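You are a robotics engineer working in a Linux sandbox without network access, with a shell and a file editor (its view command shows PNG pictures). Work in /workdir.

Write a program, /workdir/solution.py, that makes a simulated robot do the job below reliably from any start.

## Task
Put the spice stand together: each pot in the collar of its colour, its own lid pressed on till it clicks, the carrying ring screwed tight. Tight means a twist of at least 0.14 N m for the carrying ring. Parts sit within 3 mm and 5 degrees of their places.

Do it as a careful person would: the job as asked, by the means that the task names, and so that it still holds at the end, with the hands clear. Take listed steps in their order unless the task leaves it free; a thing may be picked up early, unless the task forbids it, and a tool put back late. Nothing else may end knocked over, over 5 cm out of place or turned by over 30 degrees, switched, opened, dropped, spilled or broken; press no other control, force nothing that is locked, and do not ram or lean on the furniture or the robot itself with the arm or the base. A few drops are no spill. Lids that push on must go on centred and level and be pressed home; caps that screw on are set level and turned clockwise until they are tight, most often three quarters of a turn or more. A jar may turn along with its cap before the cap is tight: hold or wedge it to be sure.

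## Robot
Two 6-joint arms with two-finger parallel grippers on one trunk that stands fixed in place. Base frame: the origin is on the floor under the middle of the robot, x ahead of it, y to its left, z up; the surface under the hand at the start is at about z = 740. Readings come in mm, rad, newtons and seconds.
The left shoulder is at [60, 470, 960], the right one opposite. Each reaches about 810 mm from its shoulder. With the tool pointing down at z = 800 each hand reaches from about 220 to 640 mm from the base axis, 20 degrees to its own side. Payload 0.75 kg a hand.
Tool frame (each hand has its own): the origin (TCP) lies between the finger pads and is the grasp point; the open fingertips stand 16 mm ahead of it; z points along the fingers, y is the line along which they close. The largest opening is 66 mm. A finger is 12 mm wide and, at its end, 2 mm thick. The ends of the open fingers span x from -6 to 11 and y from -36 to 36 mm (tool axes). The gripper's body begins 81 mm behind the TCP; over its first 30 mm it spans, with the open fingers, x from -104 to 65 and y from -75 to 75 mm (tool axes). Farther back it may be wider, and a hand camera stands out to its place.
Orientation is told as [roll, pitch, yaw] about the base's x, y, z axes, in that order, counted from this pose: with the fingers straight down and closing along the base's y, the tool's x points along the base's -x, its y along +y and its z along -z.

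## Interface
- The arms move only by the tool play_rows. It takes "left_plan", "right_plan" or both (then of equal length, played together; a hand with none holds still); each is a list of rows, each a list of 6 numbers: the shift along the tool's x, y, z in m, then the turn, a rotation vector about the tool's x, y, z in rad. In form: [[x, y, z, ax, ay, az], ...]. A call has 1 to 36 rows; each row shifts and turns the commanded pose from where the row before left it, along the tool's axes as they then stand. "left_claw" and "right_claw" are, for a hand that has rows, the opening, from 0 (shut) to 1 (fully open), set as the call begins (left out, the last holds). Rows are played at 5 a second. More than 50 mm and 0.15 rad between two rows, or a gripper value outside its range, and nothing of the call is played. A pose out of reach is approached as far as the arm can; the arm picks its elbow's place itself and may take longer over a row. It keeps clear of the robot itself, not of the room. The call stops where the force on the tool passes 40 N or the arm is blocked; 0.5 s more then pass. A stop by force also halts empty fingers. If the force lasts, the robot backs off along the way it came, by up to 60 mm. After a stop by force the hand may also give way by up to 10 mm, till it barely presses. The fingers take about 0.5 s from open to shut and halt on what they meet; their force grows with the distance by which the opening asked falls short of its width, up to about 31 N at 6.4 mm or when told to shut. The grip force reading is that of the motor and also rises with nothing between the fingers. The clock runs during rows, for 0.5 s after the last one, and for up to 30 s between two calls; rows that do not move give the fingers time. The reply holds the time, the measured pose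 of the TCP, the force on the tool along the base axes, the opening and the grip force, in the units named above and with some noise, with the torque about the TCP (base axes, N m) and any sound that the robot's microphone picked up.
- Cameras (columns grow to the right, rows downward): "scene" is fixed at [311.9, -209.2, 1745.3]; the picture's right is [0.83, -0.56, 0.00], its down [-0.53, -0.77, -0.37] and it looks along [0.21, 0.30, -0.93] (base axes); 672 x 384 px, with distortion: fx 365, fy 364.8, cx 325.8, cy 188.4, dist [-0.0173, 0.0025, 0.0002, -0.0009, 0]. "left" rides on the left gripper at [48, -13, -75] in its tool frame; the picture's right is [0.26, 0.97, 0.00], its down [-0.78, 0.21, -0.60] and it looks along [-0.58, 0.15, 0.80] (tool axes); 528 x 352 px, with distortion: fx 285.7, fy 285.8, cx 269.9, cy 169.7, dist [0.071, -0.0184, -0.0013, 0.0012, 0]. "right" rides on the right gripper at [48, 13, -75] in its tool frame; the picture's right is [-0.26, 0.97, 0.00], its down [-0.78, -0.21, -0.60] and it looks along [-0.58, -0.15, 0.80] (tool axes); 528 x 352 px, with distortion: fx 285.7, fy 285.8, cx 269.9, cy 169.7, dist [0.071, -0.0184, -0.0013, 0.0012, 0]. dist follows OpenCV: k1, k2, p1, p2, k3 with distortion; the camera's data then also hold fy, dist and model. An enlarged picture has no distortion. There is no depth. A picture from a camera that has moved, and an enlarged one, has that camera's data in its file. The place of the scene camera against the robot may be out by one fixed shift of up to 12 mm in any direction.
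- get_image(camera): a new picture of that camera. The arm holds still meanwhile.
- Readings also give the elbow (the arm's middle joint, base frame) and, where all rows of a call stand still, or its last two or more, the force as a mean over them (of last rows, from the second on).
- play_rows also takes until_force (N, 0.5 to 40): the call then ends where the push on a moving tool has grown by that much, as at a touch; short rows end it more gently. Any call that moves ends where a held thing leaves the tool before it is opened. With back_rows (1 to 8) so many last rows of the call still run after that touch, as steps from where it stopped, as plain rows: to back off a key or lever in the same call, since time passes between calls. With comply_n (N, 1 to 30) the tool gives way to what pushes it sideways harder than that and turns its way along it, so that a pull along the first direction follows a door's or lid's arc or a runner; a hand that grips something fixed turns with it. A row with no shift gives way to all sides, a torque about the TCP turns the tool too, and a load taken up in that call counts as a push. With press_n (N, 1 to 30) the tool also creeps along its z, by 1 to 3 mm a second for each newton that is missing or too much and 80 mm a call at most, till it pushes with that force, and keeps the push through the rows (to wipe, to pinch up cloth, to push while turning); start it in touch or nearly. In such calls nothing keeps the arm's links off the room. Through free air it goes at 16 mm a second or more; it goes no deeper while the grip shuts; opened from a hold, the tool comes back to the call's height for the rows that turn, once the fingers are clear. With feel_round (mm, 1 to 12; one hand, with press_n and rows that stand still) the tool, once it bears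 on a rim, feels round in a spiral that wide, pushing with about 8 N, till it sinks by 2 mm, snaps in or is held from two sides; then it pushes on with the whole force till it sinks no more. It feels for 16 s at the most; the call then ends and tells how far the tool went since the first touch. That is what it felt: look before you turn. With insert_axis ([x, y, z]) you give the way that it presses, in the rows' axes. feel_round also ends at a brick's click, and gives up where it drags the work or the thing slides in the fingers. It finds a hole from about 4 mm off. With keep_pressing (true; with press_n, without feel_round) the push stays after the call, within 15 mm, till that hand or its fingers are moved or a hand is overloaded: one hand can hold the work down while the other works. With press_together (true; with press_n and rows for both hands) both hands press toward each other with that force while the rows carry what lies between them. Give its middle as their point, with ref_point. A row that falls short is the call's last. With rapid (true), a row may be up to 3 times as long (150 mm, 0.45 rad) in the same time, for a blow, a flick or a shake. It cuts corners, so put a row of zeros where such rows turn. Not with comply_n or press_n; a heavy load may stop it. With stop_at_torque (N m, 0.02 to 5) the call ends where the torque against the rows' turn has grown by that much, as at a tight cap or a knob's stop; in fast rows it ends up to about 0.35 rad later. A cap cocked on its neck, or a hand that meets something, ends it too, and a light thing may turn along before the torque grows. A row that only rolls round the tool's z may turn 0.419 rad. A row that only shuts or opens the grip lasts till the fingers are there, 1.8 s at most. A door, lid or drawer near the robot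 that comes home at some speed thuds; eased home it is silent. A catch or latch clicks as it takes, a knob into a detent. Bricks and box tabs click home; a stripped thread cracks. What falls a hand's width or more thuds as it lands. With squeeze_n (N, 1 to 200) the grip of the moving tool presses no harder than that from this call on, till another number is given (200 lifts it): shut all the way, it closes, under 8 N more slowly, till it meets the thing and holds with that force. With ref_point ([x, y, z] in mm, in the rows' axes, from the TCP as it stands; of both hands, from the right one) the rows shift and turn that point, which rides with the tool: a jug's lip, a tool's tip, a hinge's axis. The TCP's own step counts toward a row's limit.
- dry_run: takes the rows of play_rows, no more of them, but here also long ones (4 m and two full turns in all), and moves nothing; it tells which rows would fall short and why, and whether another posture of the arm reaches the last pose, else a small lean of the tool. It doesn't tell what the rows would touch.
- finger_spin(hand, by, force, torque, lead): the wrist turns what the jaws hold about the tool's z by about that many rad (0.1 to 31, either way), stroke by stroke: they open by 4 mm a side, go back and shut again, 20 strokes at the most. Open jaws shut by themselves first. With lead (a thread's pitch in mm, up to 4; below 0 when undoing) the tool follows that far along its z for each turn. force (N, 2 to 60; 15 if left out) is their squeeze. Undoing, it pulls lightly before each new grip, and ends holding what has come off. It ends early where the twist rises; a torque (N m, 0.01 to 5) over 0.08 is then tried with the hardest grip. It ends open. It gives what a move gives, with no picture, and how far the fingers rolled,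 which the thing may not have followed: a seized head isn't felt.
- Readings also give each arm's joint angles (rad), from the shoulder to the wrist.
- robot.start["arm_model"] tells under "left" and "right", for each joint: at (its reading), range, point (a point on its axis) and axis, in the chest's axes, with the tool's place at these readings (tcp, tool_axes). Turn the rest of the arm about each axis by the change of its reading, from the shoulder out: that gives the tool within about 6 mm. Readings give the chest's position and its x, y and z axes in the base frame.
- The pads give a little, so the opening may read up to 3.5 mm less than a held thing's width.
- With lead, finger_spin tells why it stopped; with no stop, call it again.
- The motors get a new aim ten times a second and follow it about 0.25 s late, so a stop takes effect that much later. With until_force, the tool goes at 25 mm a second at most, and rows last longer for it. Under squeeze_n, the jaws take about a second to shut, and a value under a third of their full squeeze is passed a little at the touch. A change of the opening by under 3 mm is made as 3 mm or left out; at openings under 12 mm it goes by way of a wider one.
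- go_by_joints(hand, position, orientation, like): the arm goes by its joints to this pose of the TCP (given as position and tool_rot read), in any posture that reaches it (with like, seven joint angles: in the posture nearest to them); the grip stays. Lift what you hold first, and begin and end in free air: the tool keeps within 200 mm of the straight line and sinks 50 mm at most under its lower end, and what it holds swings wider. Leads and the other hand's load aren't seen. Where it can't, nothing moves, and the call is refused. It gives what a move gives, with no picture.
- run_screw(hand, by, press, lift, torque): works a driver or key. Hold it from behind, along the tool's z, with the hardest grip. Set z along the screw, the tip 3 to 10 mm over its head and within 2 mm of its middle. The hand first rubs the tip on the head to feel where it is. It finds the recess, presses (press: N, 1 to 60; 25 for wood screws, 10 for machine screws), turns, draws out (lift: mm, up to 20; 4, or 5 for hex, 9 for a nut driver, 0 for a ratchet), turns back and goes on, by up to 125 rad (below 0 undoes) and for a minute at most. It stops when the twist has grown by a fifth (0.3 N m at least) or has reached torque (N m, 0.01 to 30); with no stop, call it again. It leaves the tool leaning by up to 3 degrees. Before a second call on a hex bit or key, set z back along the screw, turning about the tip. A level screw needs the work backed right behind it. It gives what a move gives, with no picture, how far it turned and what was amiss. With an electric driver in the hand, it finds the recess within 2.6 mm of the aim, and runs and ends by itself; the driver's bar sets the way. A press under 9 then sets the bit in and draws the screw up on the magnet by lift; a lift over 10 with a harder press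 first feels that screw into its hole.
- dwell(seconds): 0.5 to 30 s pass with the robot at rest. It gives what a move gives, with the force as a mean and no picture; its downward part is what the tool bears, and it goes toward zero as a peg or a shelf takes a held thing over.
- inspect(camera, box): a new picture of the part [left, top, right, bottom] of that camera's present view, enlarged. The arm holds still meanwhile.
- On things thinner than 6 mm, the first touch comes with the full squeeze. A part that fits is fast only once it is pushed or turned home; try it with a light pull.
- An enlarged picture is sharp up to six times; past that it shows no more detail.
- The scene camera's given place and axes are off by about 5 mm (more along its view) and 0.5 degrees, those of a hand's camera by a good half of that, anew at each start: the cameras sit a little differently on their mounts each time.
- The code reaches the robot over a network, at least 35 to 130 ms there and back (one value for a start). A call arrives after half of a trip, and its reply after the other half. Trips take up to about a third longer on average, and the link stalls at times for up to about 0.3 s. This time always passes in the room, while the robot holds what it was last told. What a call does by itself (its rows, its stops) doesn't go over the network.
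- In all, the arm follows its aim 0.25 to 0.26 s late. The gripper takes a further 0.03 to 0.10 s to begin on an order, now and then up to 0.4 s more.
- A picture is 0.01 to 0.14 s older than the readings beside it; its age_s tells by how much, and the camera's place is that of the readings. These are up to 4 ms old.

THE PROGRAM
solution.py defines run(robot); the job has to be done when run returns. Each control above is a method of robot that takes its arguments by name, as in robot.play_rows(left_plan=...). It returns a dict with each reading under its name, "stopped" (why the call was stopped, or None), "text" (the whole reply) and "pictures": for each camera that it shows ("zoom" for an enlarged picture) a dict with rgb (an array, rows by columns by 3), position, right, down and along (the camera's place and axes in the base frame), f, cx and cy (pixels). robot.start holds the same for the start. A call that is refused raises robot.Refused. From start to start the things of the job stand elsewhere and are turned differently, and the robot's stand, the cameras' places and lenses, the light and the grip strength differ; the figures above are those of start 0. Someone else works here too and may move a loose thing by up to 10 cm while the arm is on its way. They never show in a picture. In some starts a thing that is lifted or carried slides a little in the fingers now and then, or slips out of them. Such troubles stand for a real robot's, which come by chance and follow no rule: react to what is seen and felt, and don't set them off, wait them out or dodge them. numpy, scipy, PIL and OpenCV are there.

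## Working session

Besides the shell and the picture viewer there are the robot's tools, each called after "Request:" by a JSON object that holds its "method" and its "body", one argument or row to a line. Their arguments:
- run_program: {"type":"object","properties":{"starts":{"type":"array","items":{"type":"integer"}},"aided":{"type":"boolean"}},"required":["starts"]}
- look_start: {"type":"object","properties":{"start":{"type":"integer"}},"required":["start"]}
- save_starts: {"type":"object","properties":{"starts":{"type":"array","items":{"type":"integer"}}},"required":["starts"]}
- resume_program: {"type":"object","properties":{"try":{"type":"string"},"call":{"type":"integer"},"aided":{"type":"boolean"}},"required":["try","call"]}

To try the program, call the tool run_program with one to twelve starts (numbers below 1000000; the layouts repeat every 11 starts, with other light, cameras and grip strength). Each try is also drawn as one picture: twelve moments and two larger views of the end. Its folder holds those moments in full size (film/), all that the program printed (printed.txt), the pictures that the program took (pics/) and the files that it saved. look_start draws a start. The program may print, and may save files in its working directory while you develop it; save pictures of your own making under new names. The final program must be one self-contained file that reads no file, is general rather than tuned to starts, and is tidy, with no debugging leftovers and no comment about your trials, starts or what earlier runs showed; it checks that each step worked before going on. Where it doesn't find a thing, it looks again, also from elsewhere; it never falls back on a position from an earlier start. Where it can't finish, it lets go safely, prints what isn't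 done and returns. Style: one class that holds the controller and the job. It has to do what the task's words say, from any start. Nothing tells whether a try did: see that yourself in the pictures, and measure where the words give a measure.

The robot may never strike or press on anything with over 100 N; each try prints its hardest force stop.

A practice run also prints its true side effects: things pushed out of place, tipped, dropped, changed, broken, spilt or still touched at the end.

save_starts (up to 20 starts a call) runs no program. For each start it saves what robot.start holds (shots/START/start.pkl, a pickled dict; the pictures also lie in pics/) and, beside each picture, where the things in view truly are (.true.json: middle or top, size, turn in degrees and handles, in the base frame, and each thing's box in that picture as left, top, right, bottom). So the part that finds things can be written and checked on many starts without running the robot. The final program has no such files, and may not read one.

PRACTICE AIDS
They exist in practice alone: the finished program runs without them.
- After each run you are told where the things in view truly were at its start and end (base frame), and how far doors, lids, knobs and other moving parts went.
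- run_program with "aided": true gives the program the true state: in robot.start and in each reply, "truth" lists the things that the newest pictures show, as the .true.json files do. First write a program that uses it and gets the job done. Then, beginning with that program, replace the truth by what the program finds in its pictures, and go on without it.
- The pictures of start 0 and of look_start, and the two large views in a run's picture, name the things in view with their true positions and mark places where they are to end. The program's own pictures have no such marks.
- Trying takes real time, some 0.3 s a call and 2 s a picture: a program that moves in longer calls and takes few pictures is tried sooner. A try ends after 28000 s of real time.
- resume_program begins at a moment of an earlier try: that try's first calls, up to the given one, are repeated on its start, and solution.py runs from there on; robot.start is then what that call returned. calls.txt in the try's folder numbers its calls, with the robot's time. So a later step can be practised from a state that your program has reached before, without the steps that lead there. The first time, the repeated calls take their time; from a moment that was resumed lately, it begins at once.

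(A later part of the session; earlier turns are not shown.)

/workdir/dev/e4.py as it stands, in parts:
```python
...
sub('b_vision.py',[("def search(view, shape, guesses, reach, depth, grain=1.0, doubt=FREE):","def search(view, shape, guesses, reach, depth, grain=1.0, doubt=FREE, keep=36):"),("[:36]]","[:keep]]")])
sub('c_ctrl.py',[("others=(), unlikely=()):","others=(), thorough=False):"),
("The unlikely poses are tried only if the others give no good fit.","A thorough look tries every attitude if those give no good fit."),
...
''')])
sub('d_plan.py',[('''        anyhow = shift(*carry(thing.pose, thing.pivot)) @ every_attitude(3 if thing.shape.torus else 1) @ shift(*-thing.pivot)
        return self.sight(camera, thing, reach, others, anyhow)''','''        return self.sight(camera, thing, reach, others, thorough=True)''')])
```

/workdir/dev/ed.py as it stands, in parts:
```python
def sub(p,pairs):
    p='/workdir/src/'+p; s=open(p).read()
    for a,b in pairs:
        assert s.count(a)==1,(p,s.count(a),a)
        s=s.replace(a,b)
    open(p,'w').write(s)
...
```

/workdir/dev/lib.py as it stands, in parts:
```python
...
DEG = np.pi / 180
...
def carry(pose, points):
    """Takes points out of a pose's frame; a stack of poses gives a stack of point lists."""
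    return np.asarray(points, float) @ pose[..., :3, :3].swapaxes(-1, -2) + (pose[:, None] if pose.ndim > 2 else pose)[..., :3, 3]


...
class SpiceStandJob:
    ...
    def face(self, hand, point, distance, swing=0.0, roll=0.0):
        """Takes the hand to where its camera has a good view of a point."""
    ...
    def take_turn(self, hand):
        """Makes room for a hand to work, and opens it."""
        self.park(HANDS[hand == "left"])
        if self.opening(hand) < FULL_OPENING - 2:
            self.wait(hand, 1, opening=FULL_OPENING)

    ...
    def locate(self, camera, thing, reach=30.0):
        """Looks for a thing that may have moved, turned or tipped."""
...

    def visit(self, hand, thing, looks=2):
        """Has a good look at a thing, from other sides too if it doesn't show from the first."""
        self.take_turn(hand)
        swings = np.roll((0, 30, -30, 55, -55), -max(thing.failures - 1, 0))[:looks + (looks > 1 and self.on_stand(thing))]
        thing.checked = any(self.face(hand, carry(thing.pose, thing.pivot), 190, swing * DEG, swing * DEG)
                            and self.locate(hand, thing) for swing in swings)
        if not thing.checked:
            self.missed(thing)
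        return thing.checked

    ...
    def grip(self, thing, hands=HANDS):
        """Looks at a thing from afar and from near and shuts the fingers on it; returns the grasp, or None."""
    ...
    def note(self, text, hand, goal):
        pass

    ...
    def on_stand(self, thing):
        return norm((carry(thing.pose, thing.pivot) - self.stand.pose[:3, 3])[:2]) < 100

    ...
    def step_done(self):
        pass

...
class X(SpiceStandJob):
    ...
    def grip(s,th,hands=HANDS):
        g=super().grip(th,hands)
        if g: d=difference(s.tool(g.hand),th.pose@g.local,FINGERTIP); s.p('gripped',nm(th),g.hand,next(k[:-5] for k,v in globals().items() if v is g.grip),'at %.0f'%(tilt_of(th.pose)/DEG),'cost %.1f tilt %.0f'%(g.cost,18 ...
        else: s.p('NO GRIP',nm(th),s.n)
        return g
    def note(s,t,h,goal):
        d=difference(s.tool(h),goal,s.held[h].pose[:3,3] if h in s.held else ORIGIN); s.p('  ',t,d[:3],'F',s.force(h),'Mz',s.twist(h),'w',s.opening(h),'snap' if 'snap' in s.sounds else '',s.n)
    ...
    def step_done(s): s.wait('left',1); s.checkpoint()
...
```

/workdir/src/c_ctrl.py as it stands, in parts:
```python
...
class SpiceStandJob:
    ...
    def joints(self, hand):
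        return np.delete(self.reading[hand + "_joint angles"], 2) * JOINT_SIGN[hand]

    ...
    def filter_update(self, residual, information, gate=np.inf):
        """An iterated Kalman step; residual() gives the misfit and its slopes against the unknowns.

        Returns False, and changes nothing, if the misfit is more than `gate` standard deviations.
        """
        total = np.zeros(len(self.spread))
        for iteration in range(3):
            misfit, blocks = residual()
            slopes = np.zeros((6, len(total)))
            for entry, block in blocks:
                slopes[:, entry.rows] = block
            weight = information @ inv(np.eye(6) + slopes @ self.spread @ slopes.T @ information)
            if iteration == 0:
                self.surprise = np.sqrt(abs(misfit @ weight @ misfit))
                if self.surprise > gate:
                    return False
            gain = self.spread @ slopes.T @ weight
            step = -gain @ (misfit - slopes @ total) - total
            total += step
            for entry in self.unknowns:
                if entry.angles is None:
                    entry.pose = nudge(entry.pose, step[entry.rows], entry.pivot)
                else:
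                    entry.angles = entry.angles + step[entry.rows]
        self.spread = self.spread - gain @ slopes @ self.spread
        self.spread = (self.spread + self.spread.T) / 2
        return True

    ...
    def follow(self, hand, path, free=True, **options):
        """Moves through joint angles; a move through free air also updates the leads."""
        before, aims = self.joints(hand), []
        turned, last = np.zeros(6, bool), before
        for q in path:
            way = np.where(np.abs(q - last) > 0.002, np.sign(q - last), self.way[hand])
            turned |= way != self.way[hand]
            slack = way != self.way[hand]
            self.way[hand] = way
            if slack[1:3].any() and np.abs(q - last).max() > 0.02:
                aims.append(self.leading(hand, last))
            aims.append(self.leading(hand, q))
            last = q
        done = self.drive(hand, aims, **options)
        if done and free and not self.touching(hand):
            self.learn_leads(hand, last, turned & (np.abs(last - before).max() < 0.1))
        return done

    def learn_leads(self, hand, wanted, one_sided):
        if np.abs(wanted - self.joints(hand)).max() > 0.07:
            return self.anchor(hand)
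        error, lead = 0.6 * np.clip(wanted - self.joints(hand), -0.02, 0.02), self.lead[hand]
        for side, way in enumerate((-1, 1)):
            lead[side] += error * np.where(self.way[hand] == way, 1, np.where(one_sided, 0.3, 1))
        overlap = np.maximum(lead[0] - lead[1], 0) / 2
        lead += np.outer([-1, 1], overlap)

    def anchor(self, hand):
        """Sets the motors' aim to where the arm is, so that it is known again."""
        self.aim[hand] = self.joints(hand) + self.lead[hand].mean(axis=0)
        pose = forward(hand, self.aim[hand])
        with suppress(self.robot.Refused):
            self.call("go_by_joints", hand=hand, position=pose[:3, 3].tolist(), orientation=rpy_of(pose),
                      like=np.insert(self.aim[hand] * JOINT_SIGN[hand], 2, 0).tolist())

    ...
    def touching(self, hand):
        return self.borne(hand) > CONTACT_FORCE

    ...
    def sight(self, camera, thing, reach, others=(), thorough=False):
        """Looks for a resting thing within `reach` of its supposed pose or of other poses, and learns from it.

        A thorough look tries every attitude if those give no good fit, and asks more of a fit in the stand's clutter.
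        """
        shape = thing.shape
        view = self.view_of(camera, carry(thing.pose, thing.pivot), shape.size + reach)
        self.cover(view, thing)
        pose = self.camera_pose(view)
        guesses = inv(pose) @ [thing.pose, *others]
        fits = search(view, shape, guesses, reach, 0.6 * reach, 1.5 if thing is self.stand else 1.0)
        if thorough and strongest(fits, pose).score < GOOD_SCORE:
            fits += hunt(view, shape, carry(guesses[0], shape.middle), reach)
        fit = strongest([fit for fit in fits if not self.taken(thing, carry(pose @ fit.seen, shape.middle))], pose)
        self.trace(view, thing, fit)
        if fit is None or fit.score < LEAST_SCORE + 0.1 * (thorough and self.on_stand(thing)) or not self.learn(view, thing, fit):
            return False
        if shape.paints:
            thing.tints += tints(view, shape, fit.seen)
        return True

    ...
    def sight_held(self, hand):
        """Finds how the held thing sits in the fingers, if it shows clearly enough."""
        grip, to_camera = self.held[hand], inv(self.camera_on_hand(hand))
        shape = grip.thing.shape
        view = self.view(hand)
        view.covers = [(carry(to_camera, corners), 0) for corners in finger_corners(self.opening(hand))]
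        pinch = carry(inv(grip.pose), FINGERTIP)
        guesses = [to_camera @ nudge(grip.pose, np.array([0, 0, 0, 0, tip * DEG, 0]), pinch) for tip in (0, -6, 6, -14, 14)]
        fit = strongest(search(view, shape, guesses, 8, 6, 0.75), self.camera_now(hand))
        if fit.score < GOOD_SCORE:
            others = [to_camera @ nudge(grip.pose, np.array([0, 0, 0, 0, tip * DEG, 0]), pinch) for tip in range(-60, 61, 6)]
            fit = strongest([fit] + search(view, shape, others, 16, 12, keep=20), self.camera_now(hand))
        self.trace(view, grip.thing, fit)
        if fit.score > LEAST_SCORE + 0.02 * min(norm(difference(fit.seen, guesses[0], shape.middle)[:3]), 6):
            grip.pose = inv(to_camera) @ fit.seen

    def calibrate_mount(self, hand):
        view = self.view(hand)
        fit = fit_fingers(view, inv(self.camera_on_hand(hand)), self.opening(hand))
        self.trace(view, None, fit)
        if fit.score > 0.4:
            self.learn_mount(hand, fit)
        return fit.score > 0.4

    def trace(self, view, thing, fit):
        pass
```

```bash
cd /workdir; cat src/e_seat.py src/f_job.py src/z_run.py
```

```text
    # ------------------------------------------------------------ fitting the parts

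    def shake_stand(self, by=2.0):
        """Allows for the stand having been nudged."""
        self.loosen(self.stand, [by, by, 0, 0, 0, by / 60])

    def enter(self, hand, pose):
        """Lowers the held part past the rim of its seat, in the turn that `pose` has; False if it won't go."""
        hold = self.held[hand]
        rim, facing = RIMS[hold.thing.kind], turn(*rotation_vector(pose))

        def above(height, aside=(0, 0)):
            seat = carry(self.stand.pose @ self.seat_of(hold.thing), ORIGIN)
            return shift(*(seat + (*aside, height))) @ facing @ inv(hold.pose)

        def look(reach):
            return self.holding(hand) and self.sight(hand, self.stand, reach) and self.check_hold(hand)

        self.shake_stand()
        if not (self.travel(hand, above(LIFT)) and look(20)):
            return False
        for aside in ((0, 0), (0, 0), (1.3, 0), (-1.3, 0), (0, 1.3), (0, -1.3)):
            self.glide(hand, above(rim + 14), pace=15, rest=2)
            self.shake_stand(1.0)
            if not look(6):
                return False
            foot = hold.pose[:3, 3]
            self.settle(hand, above(rim + 4, aside), 0.6, 2.5, foot)
            self.note("hover", hand, above(0))
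            self.glide(hand, above(rim - 5, aside), free=False, pace=4)
            for _ in range(5):
                miss = difference(above(0, aside), self.tool(hand), foot)
                self.note("down", hand, above(0))
                if -miss[2] < max(rim - 3, 4.5) or "snap" in self.sounds or not self.holding(hand):
                    return self.holding(hand)
                self.edge_over(hand, np.r_[np.clip(0.7 * miss[:2], -1.5, 1.5), -1])
        return False

    def note(self, text, hand, goal):
        pass

    def set_in(self, hand):
        """Lowers the pot until it stands on its collar's floor."""
        tool = self.tool(hand)
        height = carry(inv(self.stand.pose) @ tool, self.held[hand].pose[:3, 3])[2] - COLLAR_FLOOR
        self.glide(hand, shift(z=-height - 3) @ tool, free=False, pace=5)
        return True

    def press_on(self, hand):
        """Presses the lid down ever harder, keeping it over its pot's middle, until it clicks."""
        hold = self.held[hand]
        seat = carry(self.stand.pose @ self.seat_of(hold.thing), ORIGIN)
        for _ in range(14):
            miss = (seat - carry(self.tool(hand) @ hold.pose, ORIGIN))[:2]
            self.note("press", hand, self.stand.pose @ self.seat_of(hold.thing) @ inv(hold.pose))
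            if "snap" in self.sounds or self.borne(hand) > 32 or norm(miss) > 6:
                break
            self.press(hand, 3.5 if norm(miss) < 3 else 0, np.clip(0.7 * miss, -2, 2))
        self.anchor(hand)
        return "snap" in self.sounds

    def twist(self, hand):
        """The clockwise torque with which the wrist turns."""
        return self.reading[hand + "_moment"][2]

    def screw(self, hand):
        """Turns the ring clockwise, stroke by stroke, until it bears well over the torque that counts as tight."""
        self.stroke(hand)
        for _ in range(12):
            if not self.regrip(hand):
                return False
            if not self.stroke(hand) and self.tighten(hand):
                return True
        return False

    def stroke(self, hand):
        """Presses lightly and turns the wrist clockwise to its end; False if the torque rose on the way."""
        self.press(hand, 10 - max(self.borne(hand), 0))
        free = self.drive(hand, [np.r_[self.aim[hand][:5], WRIST_TURN]], stop_at_torque=0.15)
        self.note("stroke", hand, self.stand.pose @ shift(z=BOSS_TOP) @ inv(self.held[hand].pose))
        return free and self.twist(hand) < 0.15

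    def tighten(self, hand):
        """Turns on in small steps as far as the wrist goes; True once the torque holds at rest."""
        self.press(hand, 10 - max(self.borne(hand), 0))
        while self.aim[hand][5] < WRIST_TURN + 0.1 and self.holding(hand):
            self.drive(hand, [self.aim[hand] + np.r_[np.zeros(5), 0.04 if self.twist(hand) > 0.1 else 0.08]], rest=2)
            self.note("tighten", hand, self.tool(hand))
            if self.twist(hand) > TIGHT_READING:
                self.drive(hand, [np.r_[self.aim[hand][:5], self.joints(hand)[5]]])
                return True
        return False

    def regrip(self, hand):
        """Lets go of the ring, turns the wrist back and takes the ring's loop by its flat sides."""
        hold = self.held[hand]
        seat = shift(z=BOSS_TOP + 1.5) @ turn(z=heading((inv(self.stand.pose) @ self.tool(hand) @ hold.pose)[:3, 0]))
        self.wait(hand, 3, opening=WRENCH_GRIP.opening)
        self.press(hand, -10)
        grasps = seat @ SYMMETRY["ring"] @ grasp_poses(WRENCH_GRIP)[0]
        rolls = self.solve(hand, self.stand.pose @ grasps)[:, 5]
        if not np.isfinite(rolls).all():
            return False
        choice = np.where(rolls > -WRIST_TURN, rolls, np.inf).argmin()
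        self.drive(hand, [np.r_[self.aim[hand][:5], rolls[choice]]], rest=2)
        self.shake_stand()
        self.sight(hand, self.stand, 8)
        self.settle(hand, self.stand.pose @ grasps[choice], 1.2, 2)
        self.wait(hand, 4, opening=0)
        hold.pose, hold.grip = inv(self.tool(hand)) @ self.stand.pose @ seat, WRENCH_GRIP
        return self.holding(hand) and self.opening(hand) < 12

    def in_place(self, thing, high=0.0):
        """Whether a part's pose is that of its seat, or up to `high` mm above it."""
        seat = inv(self.stand.pose) @ thing.pose
        miss = seat[:3, 3] - self.seat_of(thing)[:3, 3]
        return norm(miss[:2]) < 3.5 and -3.5 < miss[2] < 3 + high and tilt_of(seat) < 5 * DEG

    def assign_seat(self, thing, seat):
        """Counts a part as a piece of the stand from now on, or, with None, no longer."""
        thing.seat = seat
        self.stand.shape = loaded(STAND, [(other.shape, other.seat[:3, 3]) for other in self.seated() if other.kind != "ring"])
        self.ride()

    def confirm(self, hand, thing):
        """Looks whether a part sits in its place."""
        facing = turn(z=heading((inv(self.stand.pose) @ thing.pose)[:3, 0]))
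        for swing in (None, 0, 30):
            if swing is not None:
                self.face(hand, carry(self.stand.pose, self.seat_of(thing)[:3, 3]), 200, swing * DEG, swing * DEG)
            self.shake_stand()
            self.suppose(thing, self.stand.pose @ self.seat_of(thing) @ facing)
            if self.sight(hand, self.stand, 10) and self.sight(hand, thing, 8):
                seat = inv(self.stand.pose) @ thing.pose
                self.note("seat %s %s %.1f" % (thing.kind, seat[:3, 3] - self.seat_of(thing)[:3, 3], tilt_of(seat) / DEG), hand, self.tool(hand))
                if self.in_place(thing):
                    self.assign_seat(thing, shift(z=self.seat_of(thing)[2, 3] - seat[2, 3]) @ levelled(seat))
                    return True
        thing.checked = False
        return False

    def audit(self):
        """Looks whether the fitted parts still sit in their places; a lid in its place vouches for its pot."""
        hand, fitted = nearer_hand(self.stand.pose[:3, 3]), self.seated()
        if not self.visit(hand, self.stand):
            return False
        for thing in reversed(fitted):
            if thing.kind != "pot" or not any(other.kind == "lid" and other.colour == thing.colour for other in self.seated()):
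                self.assign_seat(thing, None)
                self.confirm(hand, thing)
        return len(self.seated()) == len(fitted)

    def advance(self, thing, aside=False):
        """Takes a part and fits it, or else puts it where it can be taken on from."""
        if self.in_place(thing) and (thing.fast or thing.kind == "pot"):
            hand = nearer_hand(self.stand.pose[:3, 3])
            return self.visit(hand, self.stand) and self.confirm(hand, thing)
        hand = self.take(thing)
        if hand is None:
            return False
        self.sounds = ""
        self.sort_colours()
        if aside or thing.kind != "ring" or not self.in_place(thing, 4):
            thing.fast = False
            placing = self.lift(hand) and self.best_placing(hand, aside)
            if not placing:
                return False
            if not placing.is_seat:
                return self.put_down(hand, placing.pose)
            if not self.enter(hand, placing.pose):
                return False
        fitted = {"pot": self.set_in, "lid": self.press_on, "ring": self.screw}[thing.kind](hand)
        self.let_go(hand)
        thing.fast = fitted or "snap" in self.sounds
        return thing.fast and self.confirm(hand, thing)

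    # ------------------------------------------------------------ finding things

    def charts(self, zoom, places=()):
        """Yields top views with their cameras: the scene camera's, then the hands' from one place after another."""
        for hand in HANDS:
            self.park(hand)
        yield "scene", self.chart("scene", zoom)
        for point in [*places, *SWEEP]:
            hand = nearer_hand(point)
            self.take_turn(hand)
            if self.face(hand, np.array([*point[:2], BOARD_Z]), 330):
                yield hand, self.chart(hand, 1)

    def chart(self, camera, zoom):
        """A top view of as much of the work area as a camera takes in, with spots to search round."""
        lens, pose = self.lens[camera], self.camera_now(camera)
        pitch = max(30.0, 0.06 * (pose[2, 3] - BOARD_Z))
        pixels, tile = project(lens, carry(inv(pose), grid(pitch))), lens.size / zoom
        inside = ((pixels > -15) & (pixels < lens.size + 15)).all(axis=1)
        corners = np.array(list(product(np.linspace(0, 1, int(np.ceil(zoom))), repeat=2))) * (lens.size - tile)
        views = [self.view(camera, np.r_[corner, corner + tile]) for corner in corners
                 if (np.abs(pixels[inside] - corner - tile / 2) < tile / 2).all(axis=1).any()]
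        chart = chart_of(views, pose, grid(pitch))
        chart.spots, chart.pitch = grid(pitch)[inside], pitch
        return chart

    def find_stand(self):
        for camera, chart in self.charts(1.9):
            guesses = attitudes(ATTITUDES["stand"], heading(self.stand.pose[:3, 0]))
            fit = strongest(scan(chart, self.stand.shape, guesses, chart.spots, 2), chart.told)
            if fit and fit.score > 0.35:
                self.suppose(self.stand, chart.told @ fit.seen)
                if self.sight(camera, self.stand, 15):
                    return True
        return False

    def candidates(self, chart, shape, on_stand):
        """What may be a loose part of this shape, on top of the stand or beside it; each with its weight."""
        off_middle = norm((chart.spots - self.stand.pose[:3, 3])[:, :2], axis=1)
        if on_stand:
            spots, tilts = chart.spots[off_middle < 91 + chart.pitch] + 20 * UP, ATTITUDES[shape.name] + PROPPED[shape.name]
        else:
            spots, tilts = chart.spots[off_middle > 91 - chart.pitch / 2], ATTITUDES[shape.name]
        found = []
        for fit in scan(chart, shape, attitudes(tilts), spots, 18, 15 if on_stand else 1.5):
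            pose = chart.told @ fit.seen
            middle = carry(pose, shape.middle)
            if (fit.score > LEAST_SCORE and fit.evidence > 50 and middle[0] < self.back_line
                    and (on_stand or norm((middle - self.stand.pose[:3, 3])[:2]) > 100)):
                doubts = sum(seemed is shape and norm((middle - at)[:2]) < 25 for seemed, at in self.mirages)
                found.append(SimpleNamespace(shape=shape, pose=pose, middle=middle,
                                             weight=fit.evidence * 0.4 ** doubts * (0.75 if on_stand else 1)))
        return found

    def share_out(self, candidates, sought):
        """Gives the likeliest candidates to the sought parts; True if each got one that leaves little doubt."""
        for thing in sought:
            thing.found = thing.checked = False
            thing.tints[:] = 0
        clear = 0
        for candidate in sorted(candidates, key=lambda candidate: -candidate.weight):
            takers = [thing for thing in sought if thing.shape is candidate.shape and not thing.found]
            rivals = [thing for thing in self.standing_about() if thing.seat is None or thing.shape is candidate.shape
                      or thing.kind == "lid" and candidate.shape is POT]
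            if takers and all(norm((candidate.middle - carry(rival.pose, rival.pivot))[:2]) > 36 for rival in rivals):
                self.suppose(takers[0], candidate.pose)
                takers[0].found = True
                clear += candidate.weight > 80
        return clear == len(sought)

    def still_there(self, chart, thing):
        fits = search(chart, thing.shape, [inv(chart.told) @ thing.pose], 12, 0, doubt=(30, 30, 3, 0.03, 0.03, 0.03))
        return max(fit.score for fit in fits) > LEAST_SCORE + 0.05

    def survey(self):
        """Finds the loose parts that are not, or no longer, where they were last checked."""
        lost = [thing.pose[:3, 3] for thing in self.loose() if thing.colour and not thing.checked]
        sought, candidates = None, []
        for _, chart in self.charts(3.8, lost[:2]):
            chart.known = known_edges(chart, self.stand.shape, inv(chart.told) @ self.stand.pose)
            if sought is None:
                sought = [thing for thing in self.loose() if not (thing.checked and self.still_there(chart, thing))]
            for on_stand in (False, True):
                for shape in (POT, LID, RING):
                    if any(thing.shape is shape for thing in sought):
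                        candidates += self.candidates(chart, shape, on_stand)
                if self.share_out(candidates, sought):
                    return

    def rummage(self, thing):
        """Looks from near by all over the stand for a part that the top views have not shown."""
        for site in [ORIGIN, *circle(56, 0, 8)]:
            self.suppose(thing, self.stand.pose @ shift(*(site + 28 * UP)))
            thing.found = self.visit(nearer_hand(self.stand.pose[:3, 3]), thing, 1 if site.any() else 2)
            if thing.found:
                break
        return thing.found

    def take_stock(self):
        """Looks afresh where the stand and all loose parts are."""
        for hand in HANDS:
            self.park(hand)
        if self.locate("scene", self.stand) or self.find_stand():
            self.survey()

    def check_parts(self):
        """Looks at each newly found part from near by."""
        for thing in sorted(self.loose(), key=lambda thing: thing.pose[1, 3]):
            if thing.found and not thing.checked:
                thing.found = self.visit(nearer_hand(thing.pose[:3, 3]), thing)
        self.sort_colours()

    def sort_colours(self):
        self.collar_colours = colours_of(self.stand.tints, COLOURS)
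        white = self.stand.tints[self.collar_colours.index("white")]
        for kind in ("pot", "lid"):
            things = [thing for thing in self.loose() if thing.kind == kind]
            used = [thing.colour for thing in self.seated() if thing.kind == kind]
            if things:
                colours = colours_of(np.vstack([thing.tints for thing in things]), [c for c in COLOURS if c not in used], white)
                for thing, colour in zip(things, colours):
                    thing.colour = colour

    # ------------------------------------------------------------ moving the stand

    def blockers(self, goal):
        """The loose parts that the stand would touch on its way to a point."""
        way = np.linspace(self.stand.pose[:2, 3], goal[:2], 12)
        return [thing for thing in self.loose() if thing.found and not self.on_stand(thing)
                and cdist(carry(thing.pose, thing.shape.hull)[:, :2], way).min() < 98]

    def far_off(self):
        return min(norm((self.stand.pose[:3, 3] - SHOULDER[hand])[:2]) for hand in HANDS) > WORKING_REACH + 5

    def draw_near(self):
        """Takes one step toward having the stand where a hand can work on it from straight above."""
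        here = self.stand.pose[:3, 3]
        hand = nearer_hand(here)
        bearings = heading(here - SHOULDER[hand]) + np.linspace(-0.2, 0.2, 41)
        goals = [np.r_[SHOULDER[hand][:2] + WORKING_REACH * np.array([np.cos(a), np.sin(a)]), here[2]] for a in bearings]
        goal = min(goals, key=lambda goal: norm(goal - here) + 300 * len(self.blockers(goal))
                   + 30 * max(abs(goal[0] - self.home[0, 3] + 20) - 45, 0))
        if self.blockers(goal):
            return self.advance(self.blockers(goal)[0], aside=True)
        if self.grip(self.stand, [hand]) is None:
            return False
        way, start = goal - self.stand.pose[:3, 3], self.tool(hand)
        self.glide(hand, shift(*way[:2] / np.ceil(norm(way) / 40)) @ start, free=False, pace=12)
        self.stand.pose = shift(*difference(self.tool(hand), start)[:2]) @ self.stand.pose
        self.ride()
        self.let_go(hand, STUD_GRIP.opening)
        return self.locate(hand, self.stand)

    def put_back(self):
        """Pushes the stand toward where it stood, by its rim and with both open fingers."""
        hand = nearer_hand(self.stand.pose[:3, 3])
        if not self.visit(hand, self.stand):
            return False
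        way = (self.home - self.stand.pose)[:3, 3] * (1, 1, 0)
        facing = turn(z=heading(way)) @ turn(y=-22 * DEG) @ FINGERS_DOWN @ shift(*-FINGERTIP)
        start, end = (shift(*(at - gap * unit(way) + 4 * UP)) @ facing
                      for at, gap in ((self.stand.pose[:3, 3], 105), (self.home[:3, 3], 98)))
        if self.blockers(self.home[:3, 3]) or not np.isfinite(self.strain(hand, np.array([start, end]))).all():
            return False
        if not self.travel(hand, shift(z=40) @ start):
            return False
        self.settle(hand, start, 3, 1.5)
        self.glide(hand, end, free=False, pace=8)
        self.stand.pose = shift(*(way - 10 * unit(way))) @ self.stand.pose
        self.ride()
        self.glide(hand, shift(*(10 * UP - 20 * unit(way))) @ end, rest=0)
        self.glide(hand, shift(*(70 * UP - 25 * unit(way))) @ end)
        return self.visit(hand, self.stand)

    # ------------------------------------------------------------ the job

    def on_stand(self, thing):
        return norm((carry(thing.pose, thing.pivot) - self.stand.pose[:3, 3])[:2]) < 100

    def next_part(self):
        """Pots come first, then their lids, then the ring; among like parts, one that is in the others' way."""
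        ready = [thing for thing in self.loose() if thing.failures < MOST_FAILURES
                 and (thing.kind != "lid" or self.pot_under(thing))]
        return min(ready, default=None, key=lambda thing: (list(RIMS).index(thing.kind), not thing.found,
                                                           not self.on_stand(thing), thing.failures))

    def assemble(self):
        """Works on one part after another, and takes stock anew whenever a step has gone wrong."""
        in_doubt = True
        for _ in range(80):
            self.step_done()
            if in_doubt:
                self.take_stock()
            self.check_parts()
            thing = self.next_part()
            if thing is None:
                return
            if self.far_off() and self.stand.failures < MOST_FAILURES:
                thing, done = self.stand, self.draw_near()
            else:
                done = (thing.found or self.rummage(thing)) and self.advance(thing)
            in_doubt = not done
            if in_doubt:
                thing.failures += 1
                self.unload()
                if thing.failures == 2 and self.seated():
                    self.audit()

    def step_done(self):
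        pass

    def strayed(self):
        return norm((self.stand.pose - self.home)[:2, 3])

    def work(self):
        for hand in HANDS:
            self.anchor(hand)
        if self.find_stand():
            self.back_line = self.stand.pose[0, 3] + 178
            self.calibrate("left")
            self.calibrate("right")
            self.home = self.stand.pose.copy()
            self.finish()

    def finish(self):
        for _ in range(3):
            self.assemble()
            for _ in range(3):
                if self.strayed() > 35:
                    self.put_back()
            if self.audit():
                break

    def run(self):
        try:
            self.work()
        except self.robot.Refused as refusal:
            print("The robot refused a move:", refusal)
            self.unload()
        for hand in HANDS:
            self.park(hand)
        undone = [" ".join(filter(None, (thing.colour, thing.kind))) for thing in self.loose()]
        print("Not in place: " + ", ".join(undone) if undone else "The spice stand is put together.")


def run(robot):
    SpiceStandJob(robot).run()
```

```bash
cd /workdir; cat dev/xbase.py dev/x9.py dev/x11.py; cat dev/ev.sh
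```

```text
import pickle,time,sys
np.set_printoptions(precision=1,suppress=True,linewidth=250)
TN={'round spice stand':(STAND,None),'carrying ring':(RING,None)}
for c in COLOURS: TN[c+' spice pot']=(POT,c); TN[c+' pot lid']=(LID,c)
def truth_pose(t,shape):
    T=shift(*t['centre'])@turn(z=t['yaw']*DEG)
    if shape is RING: T=T@turn(x=t['tilt']*DEG)
    return T@shift(*-shape.middle)
def nm(t): return (t.colour+' ' if t.colour else '')+t.kind
class X(SpiceStandJob):
    def __init__(s,robot):
        super().__init__(robot); s.truth={t['name']:t for t in robot.start.get('truth',[])}; s.log=[]; s.verbose=False; s.n=0; s.n0=0; s.jl=open('joints.txt','w'); s.dl=open('detail.txt','w')
    def p(s,*a,loud=False):
        print(*a,file=s.dl,flush=True)
        if loud or s.verbose: print(*a)
    def call(s,control,**a):
        r=super().call(control,**a); s.n+=1
        if control not in('inspect','get_image'):
            h=a.get('hand') or ('left' if 'left_plan' in a else 'right'); fr=sys._getframe(1); st=[]
            while fr and fr.f_code.co_name!='run': st.append(fr.f_code.co_name); fr=fr.f_back
            with np.printoptions(precision=3): s.jl.write('%d %.1f %s %s aim %s q %s'%(s.n,s.reading['time'],h[0],'<'.join(x for x in st if x not in('play','drive','follow'))[:40],s.aim[h],s.joints(h)))
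            s.jl.write(' p %s F %s M %s w %.1f\n'%(s.tool(h)[:3,3],s.force(h),np.array(s.reading[h+'_moment'])*100,s.opening(h))); s.jl.flush()
        for t in r.get('truth') or []: s.truth[t['name']]=t
        extra=[l for l in r['text'].split('\n') if l and not l.startswith(('time','left_','right_','chest','truth','stops so far','hardest press')) and 'joints allow' not in l ]
        if (extra and control not in('get_image','inspect')) or r.get('stopped'):
            t=str([e[:110] for e in extra]); s.p('   !!',s.n,control,s.reading['time'],t,loud=not any(k in t for k in('snap','torque')))
        return r
    def trace(s,view,thing,fit):
        if fit is None: s.p('   no fit'); return
        shape=thing.shape if thing else finger_shape(s.opening(view.camera))
        im=view.rgb[:,:,::-1].copy(); P,_=visible_outline(view,shape,fit.seen,2.5)
        for u in project(view,carry(fit.seen,P)) if len(P) else []: cv2.circle(im,(int(u[0]*16),int(u[1]*16)),14,(255,0,255),-1,cv2.LINE_AA,4)
        n=len(s.log); name=nm(thing) if thing else 'fingers'; who=sys._getframe(2).f_code.co_name; who=sys._getframe(1).f_code.co_name[5:]+'<'+who
        cv2.putText(im,'%s %.2f e%.0f'%(name,fit.score,fit.evidence),(70,18),0,.6,(0,255,255),2); cv2.imwrite('t%03d.jpg'%n,im)
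        held=thing is not None and view.camera in s.held and s.held[view.camera].thing is thing
        was=None if thing is None else s.camera_pose(view)@inv(s.camera_on_hand(view.camera))@s.held[view.camera].pose if held else thing.pose
        s.log.append(dict(name=name,who=who,view={k:v for k,v in vars(view).items() if k not in('tones','maps','known')},seen=fit.seen,score=fit.score,ev=fit.evidence,cam=s.camera_pose(view),was=was,opening=s.opening(view.camera) if view.camera in HANDS else 0,truth=dict(s.truth)))
        d=difference(s.camera_pose(view)@fit.seen,was,thing.pivot) if thing else difference(fit.seen,inv(s.camera_on_hand(view.camera)))
        s.p('   t%d #%d %s %s %s %.2f e%.0f'%(n,s.n,view.camera[0],who,name,fit.score,fit.evidence),d[:3],'tilt %.1f'%(tilt_of(s.camera_pose(view)@fit.seen)/DEG),loud=False)
    def checkpoint(s):
        class P(pickle.Pickler):
            def persistent_id(p,o): return next((k for k,v in globals().items() if v is o and (k.endswith('_GRIP') or k in('POT','LID','RING','STAND'))),None) if isinstance(o,(Grip,SimpleNamespace)) else None
        P(open('state%d.pkl'%s.n,'wb')).dump({k:v for k,v in vars(s).items() if k not in('robot','log','jl','dl','reading') and not callable(v)}|{'lens':{c:SimpleNamespace(**{k:v for k,v in vars(l).items() if k not in('rgb','tones')}) for c,l in s.lens.items()}}); s.p('checkpoint',s.n)
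    @classmethod
    def restore(c,robot,path):
        class U(pickle.Unpickler):
            def persistent_load(p,k): return globals()[k]
        s=c.__new__(c); vars(s).update(U(open(path,'rb')).load()); s.robot=robot; s.reading=robot.start; s.log=[]; s.jl=open('joints.txt','w'); s.dl=open('detail.txt','w'); return s
    def save(s):
        for l in s.log: l['view']['rgb']=cv2.imencode('.jpg',l['view']['rgb'],[1,97])[1] if l['view']['rgb'].ndim==3 else l['view']['rgb']
        pickle.dump(s.log,open('log.pkl','wb'))
    def force(s,h): return np.array(s.reading[h+'_wrist_force'])
    def learn(s,view,thing,fit):
        p=thing.pose; ok=super().learn(view,thing,fit); d=difference(thing.pose,p,thing.pivot)
        if s.surprise>3.5 or not ok: s.p('      surprise %.1f'%s.surprise,ok,nm(thing),d[:3],d[3:]/DEG,loud=not ok)
        return ok
    def grip(s,th,hands=HANDS):
        g=super().grip(th,hands)
        if g: d=difference(s.tool(g.hand),th.pose@g.local,FINGERTIP); s.p('gripped',nm(th),g.hand,next(k[:-5] for k,v in globals().items() if v is g.grip),'at %.0f'%(tilt_of(th.pose)/DEG),'cost %.1f tilt %.0f'%(g.cost,180-tilt_of(s.tool(g.hand))/DEG),'w',s.opening(g.hand),'miss',d[:3],d[3:]/DEG,'F',s.force(g.hand),'call',s.n)
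        else: s.p('NO GRIP',nm(th),s.n)
        return g
    def note(s,t,h,goal):
        d=difference(s.tool(h),goal,s.held[h].pose[:3,3] if h in s.held else ORIGIN); s.p('  ',t,d[:3],'F',s.force(h),'Mz',s.twist(h),'w',s.opening(h),'snap' if 'snap' in s.sounds else '',s.n)
    def calibrate(s,h):
        ok=super().calibrate(h); s.p('cal',h,ok,s.offsets[h].angles/DEG,s.base[h].pose[:3,3],s.mount[h].pose[:3,3],loud=not ok); return ok
    def step_done(s): s.wait('left',1); s.checkpoint()
    def advance(s,th,aside=False):
        n=s.n; ok=super().advance(th,aside); s.p('ADV',nm(th),'ok' if ok else 'FAILED','seated' if th.seat is not None else '','#%d'%n,'%.0f'%s.reading['time'],loud=not ok and th.failures in(1,5)); return ok
    def survey(s):
        super().survey(); s.p('SURVEY','#%d'%s.n,'new:',[t.kind for t in s.loose() if t.found and not t.checked] if any(t.colour for t in s.parts) else '','lost:',[nm(t) for t in s.loose() if not t.found],loud=not all(t.found for t in s.parts)); s.p('   ',[(t.kind[0],carry(t.pose,t.pivot).round().tolist(),round(tilt_of(t.pose)/DEG)) for t in s.loose() if t.found and not t.checked])
    def candidates(s,chart,shape,on):
        t0=time.process_time(); c=super().candidates(chart,shape,on); s.p('   cand',shape.name,on,'%.0fs'%(time.process_time()-t0),[(round(k.weight),k.middle.round().tolist(),round(tilt_of(k.pose)/DEG)) for k in sorted(c,key=lambda k:-k.weight)[:6]]); return c
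    def chart(s,camera,zoom):
        c=super().chart(camera,zoom); cv2.imwrite('chart%03d.jpg'%s.n,c.rgb[:,:,::-1]); return c
    def check_parts(s):
        new=any(t.found and not t.checked for t in s.loose()); ok=super().check_parts()
        if new:
            s.p('collars',s.collar_colours,(s.stand.tints[:,:3]/s.stand.tints[:,3:]*100).round().tolist())
            for t in s.loose(): s.p('   ',nm(t),t.found,carry(t.pose,t.pivot),'tilt %.0f'%(tilt_of(t.pose)/DEG),(t.tints[:,:3]/(t.tints[:,3:]+1e-9)*100).round(),t.tints[:,3])
        return ok
    def rummage(s,th):
        ok=super().rummage(th); s.p('RUMMAGE',nm(th),ok,carry(th.pose,th.pivot)-s.stand.pose[:3,3],round(tilt_of(th.pose)/DEG),s.n,loud=th.failures<3); return ok
    def audit(s):
        ok=super().audit(); s.p('AUDIT',ok,s.n,loud=not ok); return ok
    def put_back(s):
        ok=super().put_back(); s.p('BACK',ok,(s.stand.pose-s.home)[:2,3],loud=not ok); return ok
def load_view(l):
    v=SimpleNamespace(**l['view'])
    if v.rgb.ndim<3: v.rgb=cv2.imdecode(v.rgb,1)
    v.screen=getattr(v,'screen',None); v.known=None
    if v.screen: sc=v.screen; v.screen=None; v.known=known_edges(v,sc[0],inv(sc[1])); v.screen=sc
    pass; v.tones=np.log(cv2.GaussianBlur(v.rgb.astype(np.float32),(0,0),0.6)+30); v.maps={}; return v
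def drawfit(v,shape,seen,k=1,gap=2.5):
    im=cv2.resize(v.rgb[:,:,::-1],None,fx=k,fy=k,interpolation=cv2.INTER_CUBIC); P,_=visible_outline(v,shape,seen,gap)
    for u in (project(v,carry(seen,P))+.5)*k-.5: cv2.circle(im,(int(u[0]*16),int(u[1]*16)),12,(255,0,255),-1,cv2.LINE_AA,4)
    return im

def run(robot):
    s=X(robot)
    try: s.run()
    finally: s.save()

class Y(X):
    """drops things on purpose, to test the recovery"""
    def play(s,hand,rows,opening=None,**o):
        if not hasattr(s,'rng'): s.rng=np.random.default_rng(int(abs(s.robot.start['left_position'][0]*10+s.robot.start['right_position'][1]*777))+SEED); s.dropped={}
        fr=sys._getframe(1); st=[]
        while fr: st.append(fr.f_code.co_name); fr=fr.f_back
        if hand in s.held and s.holding(hand) and opening is None and len(rows)>3 and not o and 'unload' not in st:
            th=s.held[hand].thing; P=s.tool(hand)@s.held[hand].pose
            w=PROB[th.kind]*(1 if 'enter' in st and 'travel' in st else .3 if 'enter' in st and 'settle' not in st and P[2,3]>s.stand.pose[2,3]+s.seat_of(th)[2,3]+25 else .12 if 'lift' in st or 'travel' in st else 0)
            if s.dropped.get(id(th),0)<1 and s.rng.random()<w:
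                s.dropped[id(th)]=1; n=len(rows); k=int(s.rng.integers(max(n-7,0),n-2)) if 'travel' in st else int(s.rng.integers(0,n-2))
                rows=np.array(rows); a=s.rng.normal(size=2)*.004
                if k: super().play(hand,rows[:k])
                super().play(hand,[rows[k]+np.r_[a,0,0,0,0],rows[k+1]-np.r_[a,0,0,0,0]],opening=s.opening(hand)+14)
                s.wait(hand,2); s.wait(hand,4,opening=0); s.anchor(hand); s.call('get_image',camera='scene')
                t=next((t for k2,t in s.truth.items() if k2 in TN and TN[k2][0] is th.shape and TN[k2][1]==th.colour),None)
                s.p('DROP',nm(th),'#%d'%s.n,'rel',np.array(t['centre'])-s.stand.pose[:3,3],'tilt',t['tilt'],loud=True)
                return False
        return super().play(hand,rows,opening,**o)
    def candidates(s,chart,shape,on):
        if s.n>50 and not hasattr(chart,'saved'):
            chart.saved=1; pickle.dump(dict(view={k:v for k,v in vars(chart).items() if k not in('tones','maps','known','rgb')}|{'rgb':cv2.imencode('.jpg',chart.rgb,[1,97])[1]},truth=dict(s.truth),stand=(s.stand.shape,s.stand.pose),sought=[nm(t) for t in s.loose() if not t.checked]),open('chart%03d.pkl'%s.n,'wb'))
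        return super().candidates(chart,shape,on)
    def put_back(s): return True
SEED=1; PROB=dict(pot=.25,lid=.45,ring=.7)
def run(robot):
    s=Y(robot)
    try: s.run()
    finally: s.save()
#!/bin/sh
# short event list of a run
grep -h "^ADV\|^DROP\|^SURVEY\|^NO GRIP\|^RUMM\|^AUDIT\|!!\|^gripped" /workdir/runs/$1/detail.txt | grep -v "\['stops so far\|heard: snap\|torque grew" | sed 's/ miss .*call/ call/; s/the commanded pose is now.*//; s/play_rows//' | cut -c1-150
```

```bash
cd /workdir; cp -r src src_bak2; cat dev/ed.py; cd dev; python3 - <<'E'
from ed import *
sub('c_ctrl.py',[
("""            if iteration == 0:
                self.surprise = np.sqrt(abs(misfit @ weight @ misfit))
                if self.surprise > gate:
                    return False
""","""            if iteration == 0: self.surprise = np.sqrt(abs(misfit @ weight @ misfit))  #DBG
            if iteration == 0 and misfit @ weight @ misfit > gate ** 2:
                return False
"""),
("        self.trace(view, thing, fit)\n","        self.trace(view, thing, fit)  #DBG\n"),
("        self.trace(view, grip.thing, fit)\n","        self.trace(view, grip.thing, fit)  #DBG\n"),
("        self.trace(view, None, fit)\n","        self.trace(view, None, fit)  #DBG\n"),
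("""        return fit.score > 0.4

    def trace(self, view, thing, fit):
        pass
""","""        return fit.score > 0.4
"""),
("""        if np.abs(wanted - self.joints(hand)).max() > 0.07:
            return self.anchor(hand)
        error, lead""","""        \"\"\"Adjusts the leads by how far the joints have come to rest from where they were wanted.\"\"\"
        error, lead"""),
("""        if done and free and not self.touching(hand):
            self.learn_leads(hand, last, turned & (np.abs(last - before).max() < 0.1))
""","""        if done and free and not self.touching(hand):
            if np.abs(last - self.joints(hand)).max() > 0.07:
                self.anchor(hand)
            else:
                self.learn_leads(hand, last, turned & (np.abs(last - before).max() < 0.1))
"""),
("""            way = np.where(np.abs(q - last) > 0.002, np.sign(q - last), self.way[hand])
            turned |= way != self.way[hand]
            slack = way != self.way[hand]
""","""            way = np.where(np.abs(q - last) > 0.002, np.sign(q - last), self.way[hand])
            slack = way != self.way[hand]
            turned |= slack
"""),
])
import re
p='/workdir/src/e_seat.py'; s=open(p).read()
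s=s.replace("""    def note(self, text, hand, goal):
        pass

""","")
s=re.sub(r'(self\.note\(.*)\n',r'\1  #DBG\n',s); open(p,'w').write(s)
sub('f_job.py',[("            self.step_done()\n","            self.step_done()  #DBG\n"),("""    def step_done(self):
        pass

""","")])
sub('d_plan.py',[("""    def visit(self, hand, thing, looks=2):
        \"\"\"Has a good look at a thing, from other sides too if it doesn't show from the first.\"\"\"
        self.take_turn(hand)
        swings = np.roll((0, 30, -30, 55, -55), -max(thing.failures - 1, 0))[:looks + (looks > 1 and self.on_stand(thing))]
        thing.checked = any(self.face(hand, carry(thing.pose, thing.pivot), 190, swing * DEG, swing * DEG)
                            and self.locate(hand, thing) for swing in swings)
""","""    def visit(self, hand, thing, looks=None):
        \"\"\"Has a good look at a thing, from other sides too if it doesn't show from the first.

        The more often work on the thing has failed, the farther round the looks begin.
        \"\"\"
        self.take_turn(hand)
        swings = np.roll((0, 30, -30, 55, -55), -max(thing.failures - 1, 0)) * DEG
        looks = looks or (3 if self.on_stand(thing) else 2)
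        thing.checked = any(self.face(hand, carry(thing.pose, thing.pivot), 190, swing, swing) and self.locate(hand, thing)
                            for swing in swings[:looks])
""")])
sub('f_job.py',[("thing, 1 if site.any() else 2)","thing, 1 if site.any() else 3)")])
E
cd ..; cat > src/build.sh <<'E'
#!/bin/sh
# usage: src/build.sh [experiment]  -> solution.py  (lines marked #DBG are left out of the final build)
cd /workdir
if [ -n "$1" ]; then cat src/[a-y]_*.py dev/xbase.py dev/$1.py > solution.py; else cat src/[a-z]_*.py | grep -v '#DBG' > solution.py; fi
cat src/[a-y]_*.py dev/xbase.py > dev/lib.py
python3 -c "import ast;ast.parse(open('solution.py').read())"
E
src/build.sh; grep -n "trace\|note(\|surprise\|step_done" solution.py; python3 -m pyflakes solution.py; awk 'length>130' solution.py | wc -l;  awk 'length>120' solution.py | wc -l; wc solution.py
```

```text
def sub(p,pairs):
    p='/workdir/src/'+p; s=open(p).read()
    for a,b in pairs:
        assert s.count(a)==1,(p,s.count(a),a)
        s=s.replace(a,b)
    open(p,'w').write(s)
def between(p,a,b,new):
    p='/workdir/src/'+p; s=open(p).read(); i=s.index(a); j=s.index(b,i+1) if b else len(s)
    open(p,'w').write(s[:i]+new+s[j:])
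51:    sine, cosine = norm(axis), (np.trace(m) - 1) / 2
0
33
 1765 10983 92653 solution.py
python3.13: No module named pyflakes
```

View /tmp/m.png

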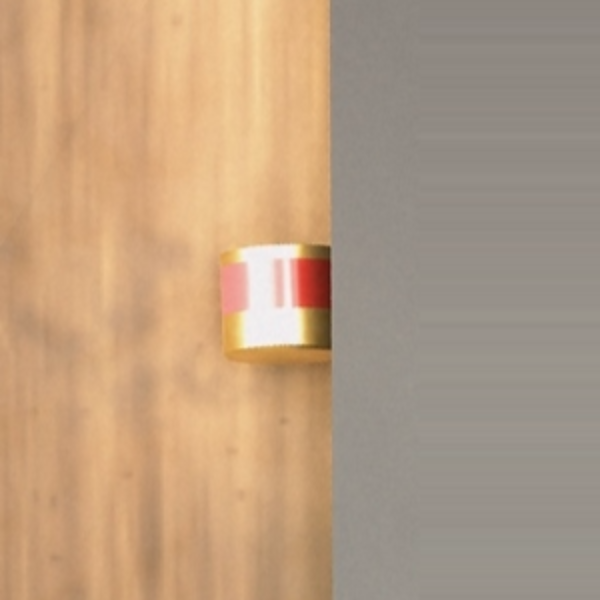

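```bash
cd /workdir; src/build.sh x9
```

```text
(no output)
```

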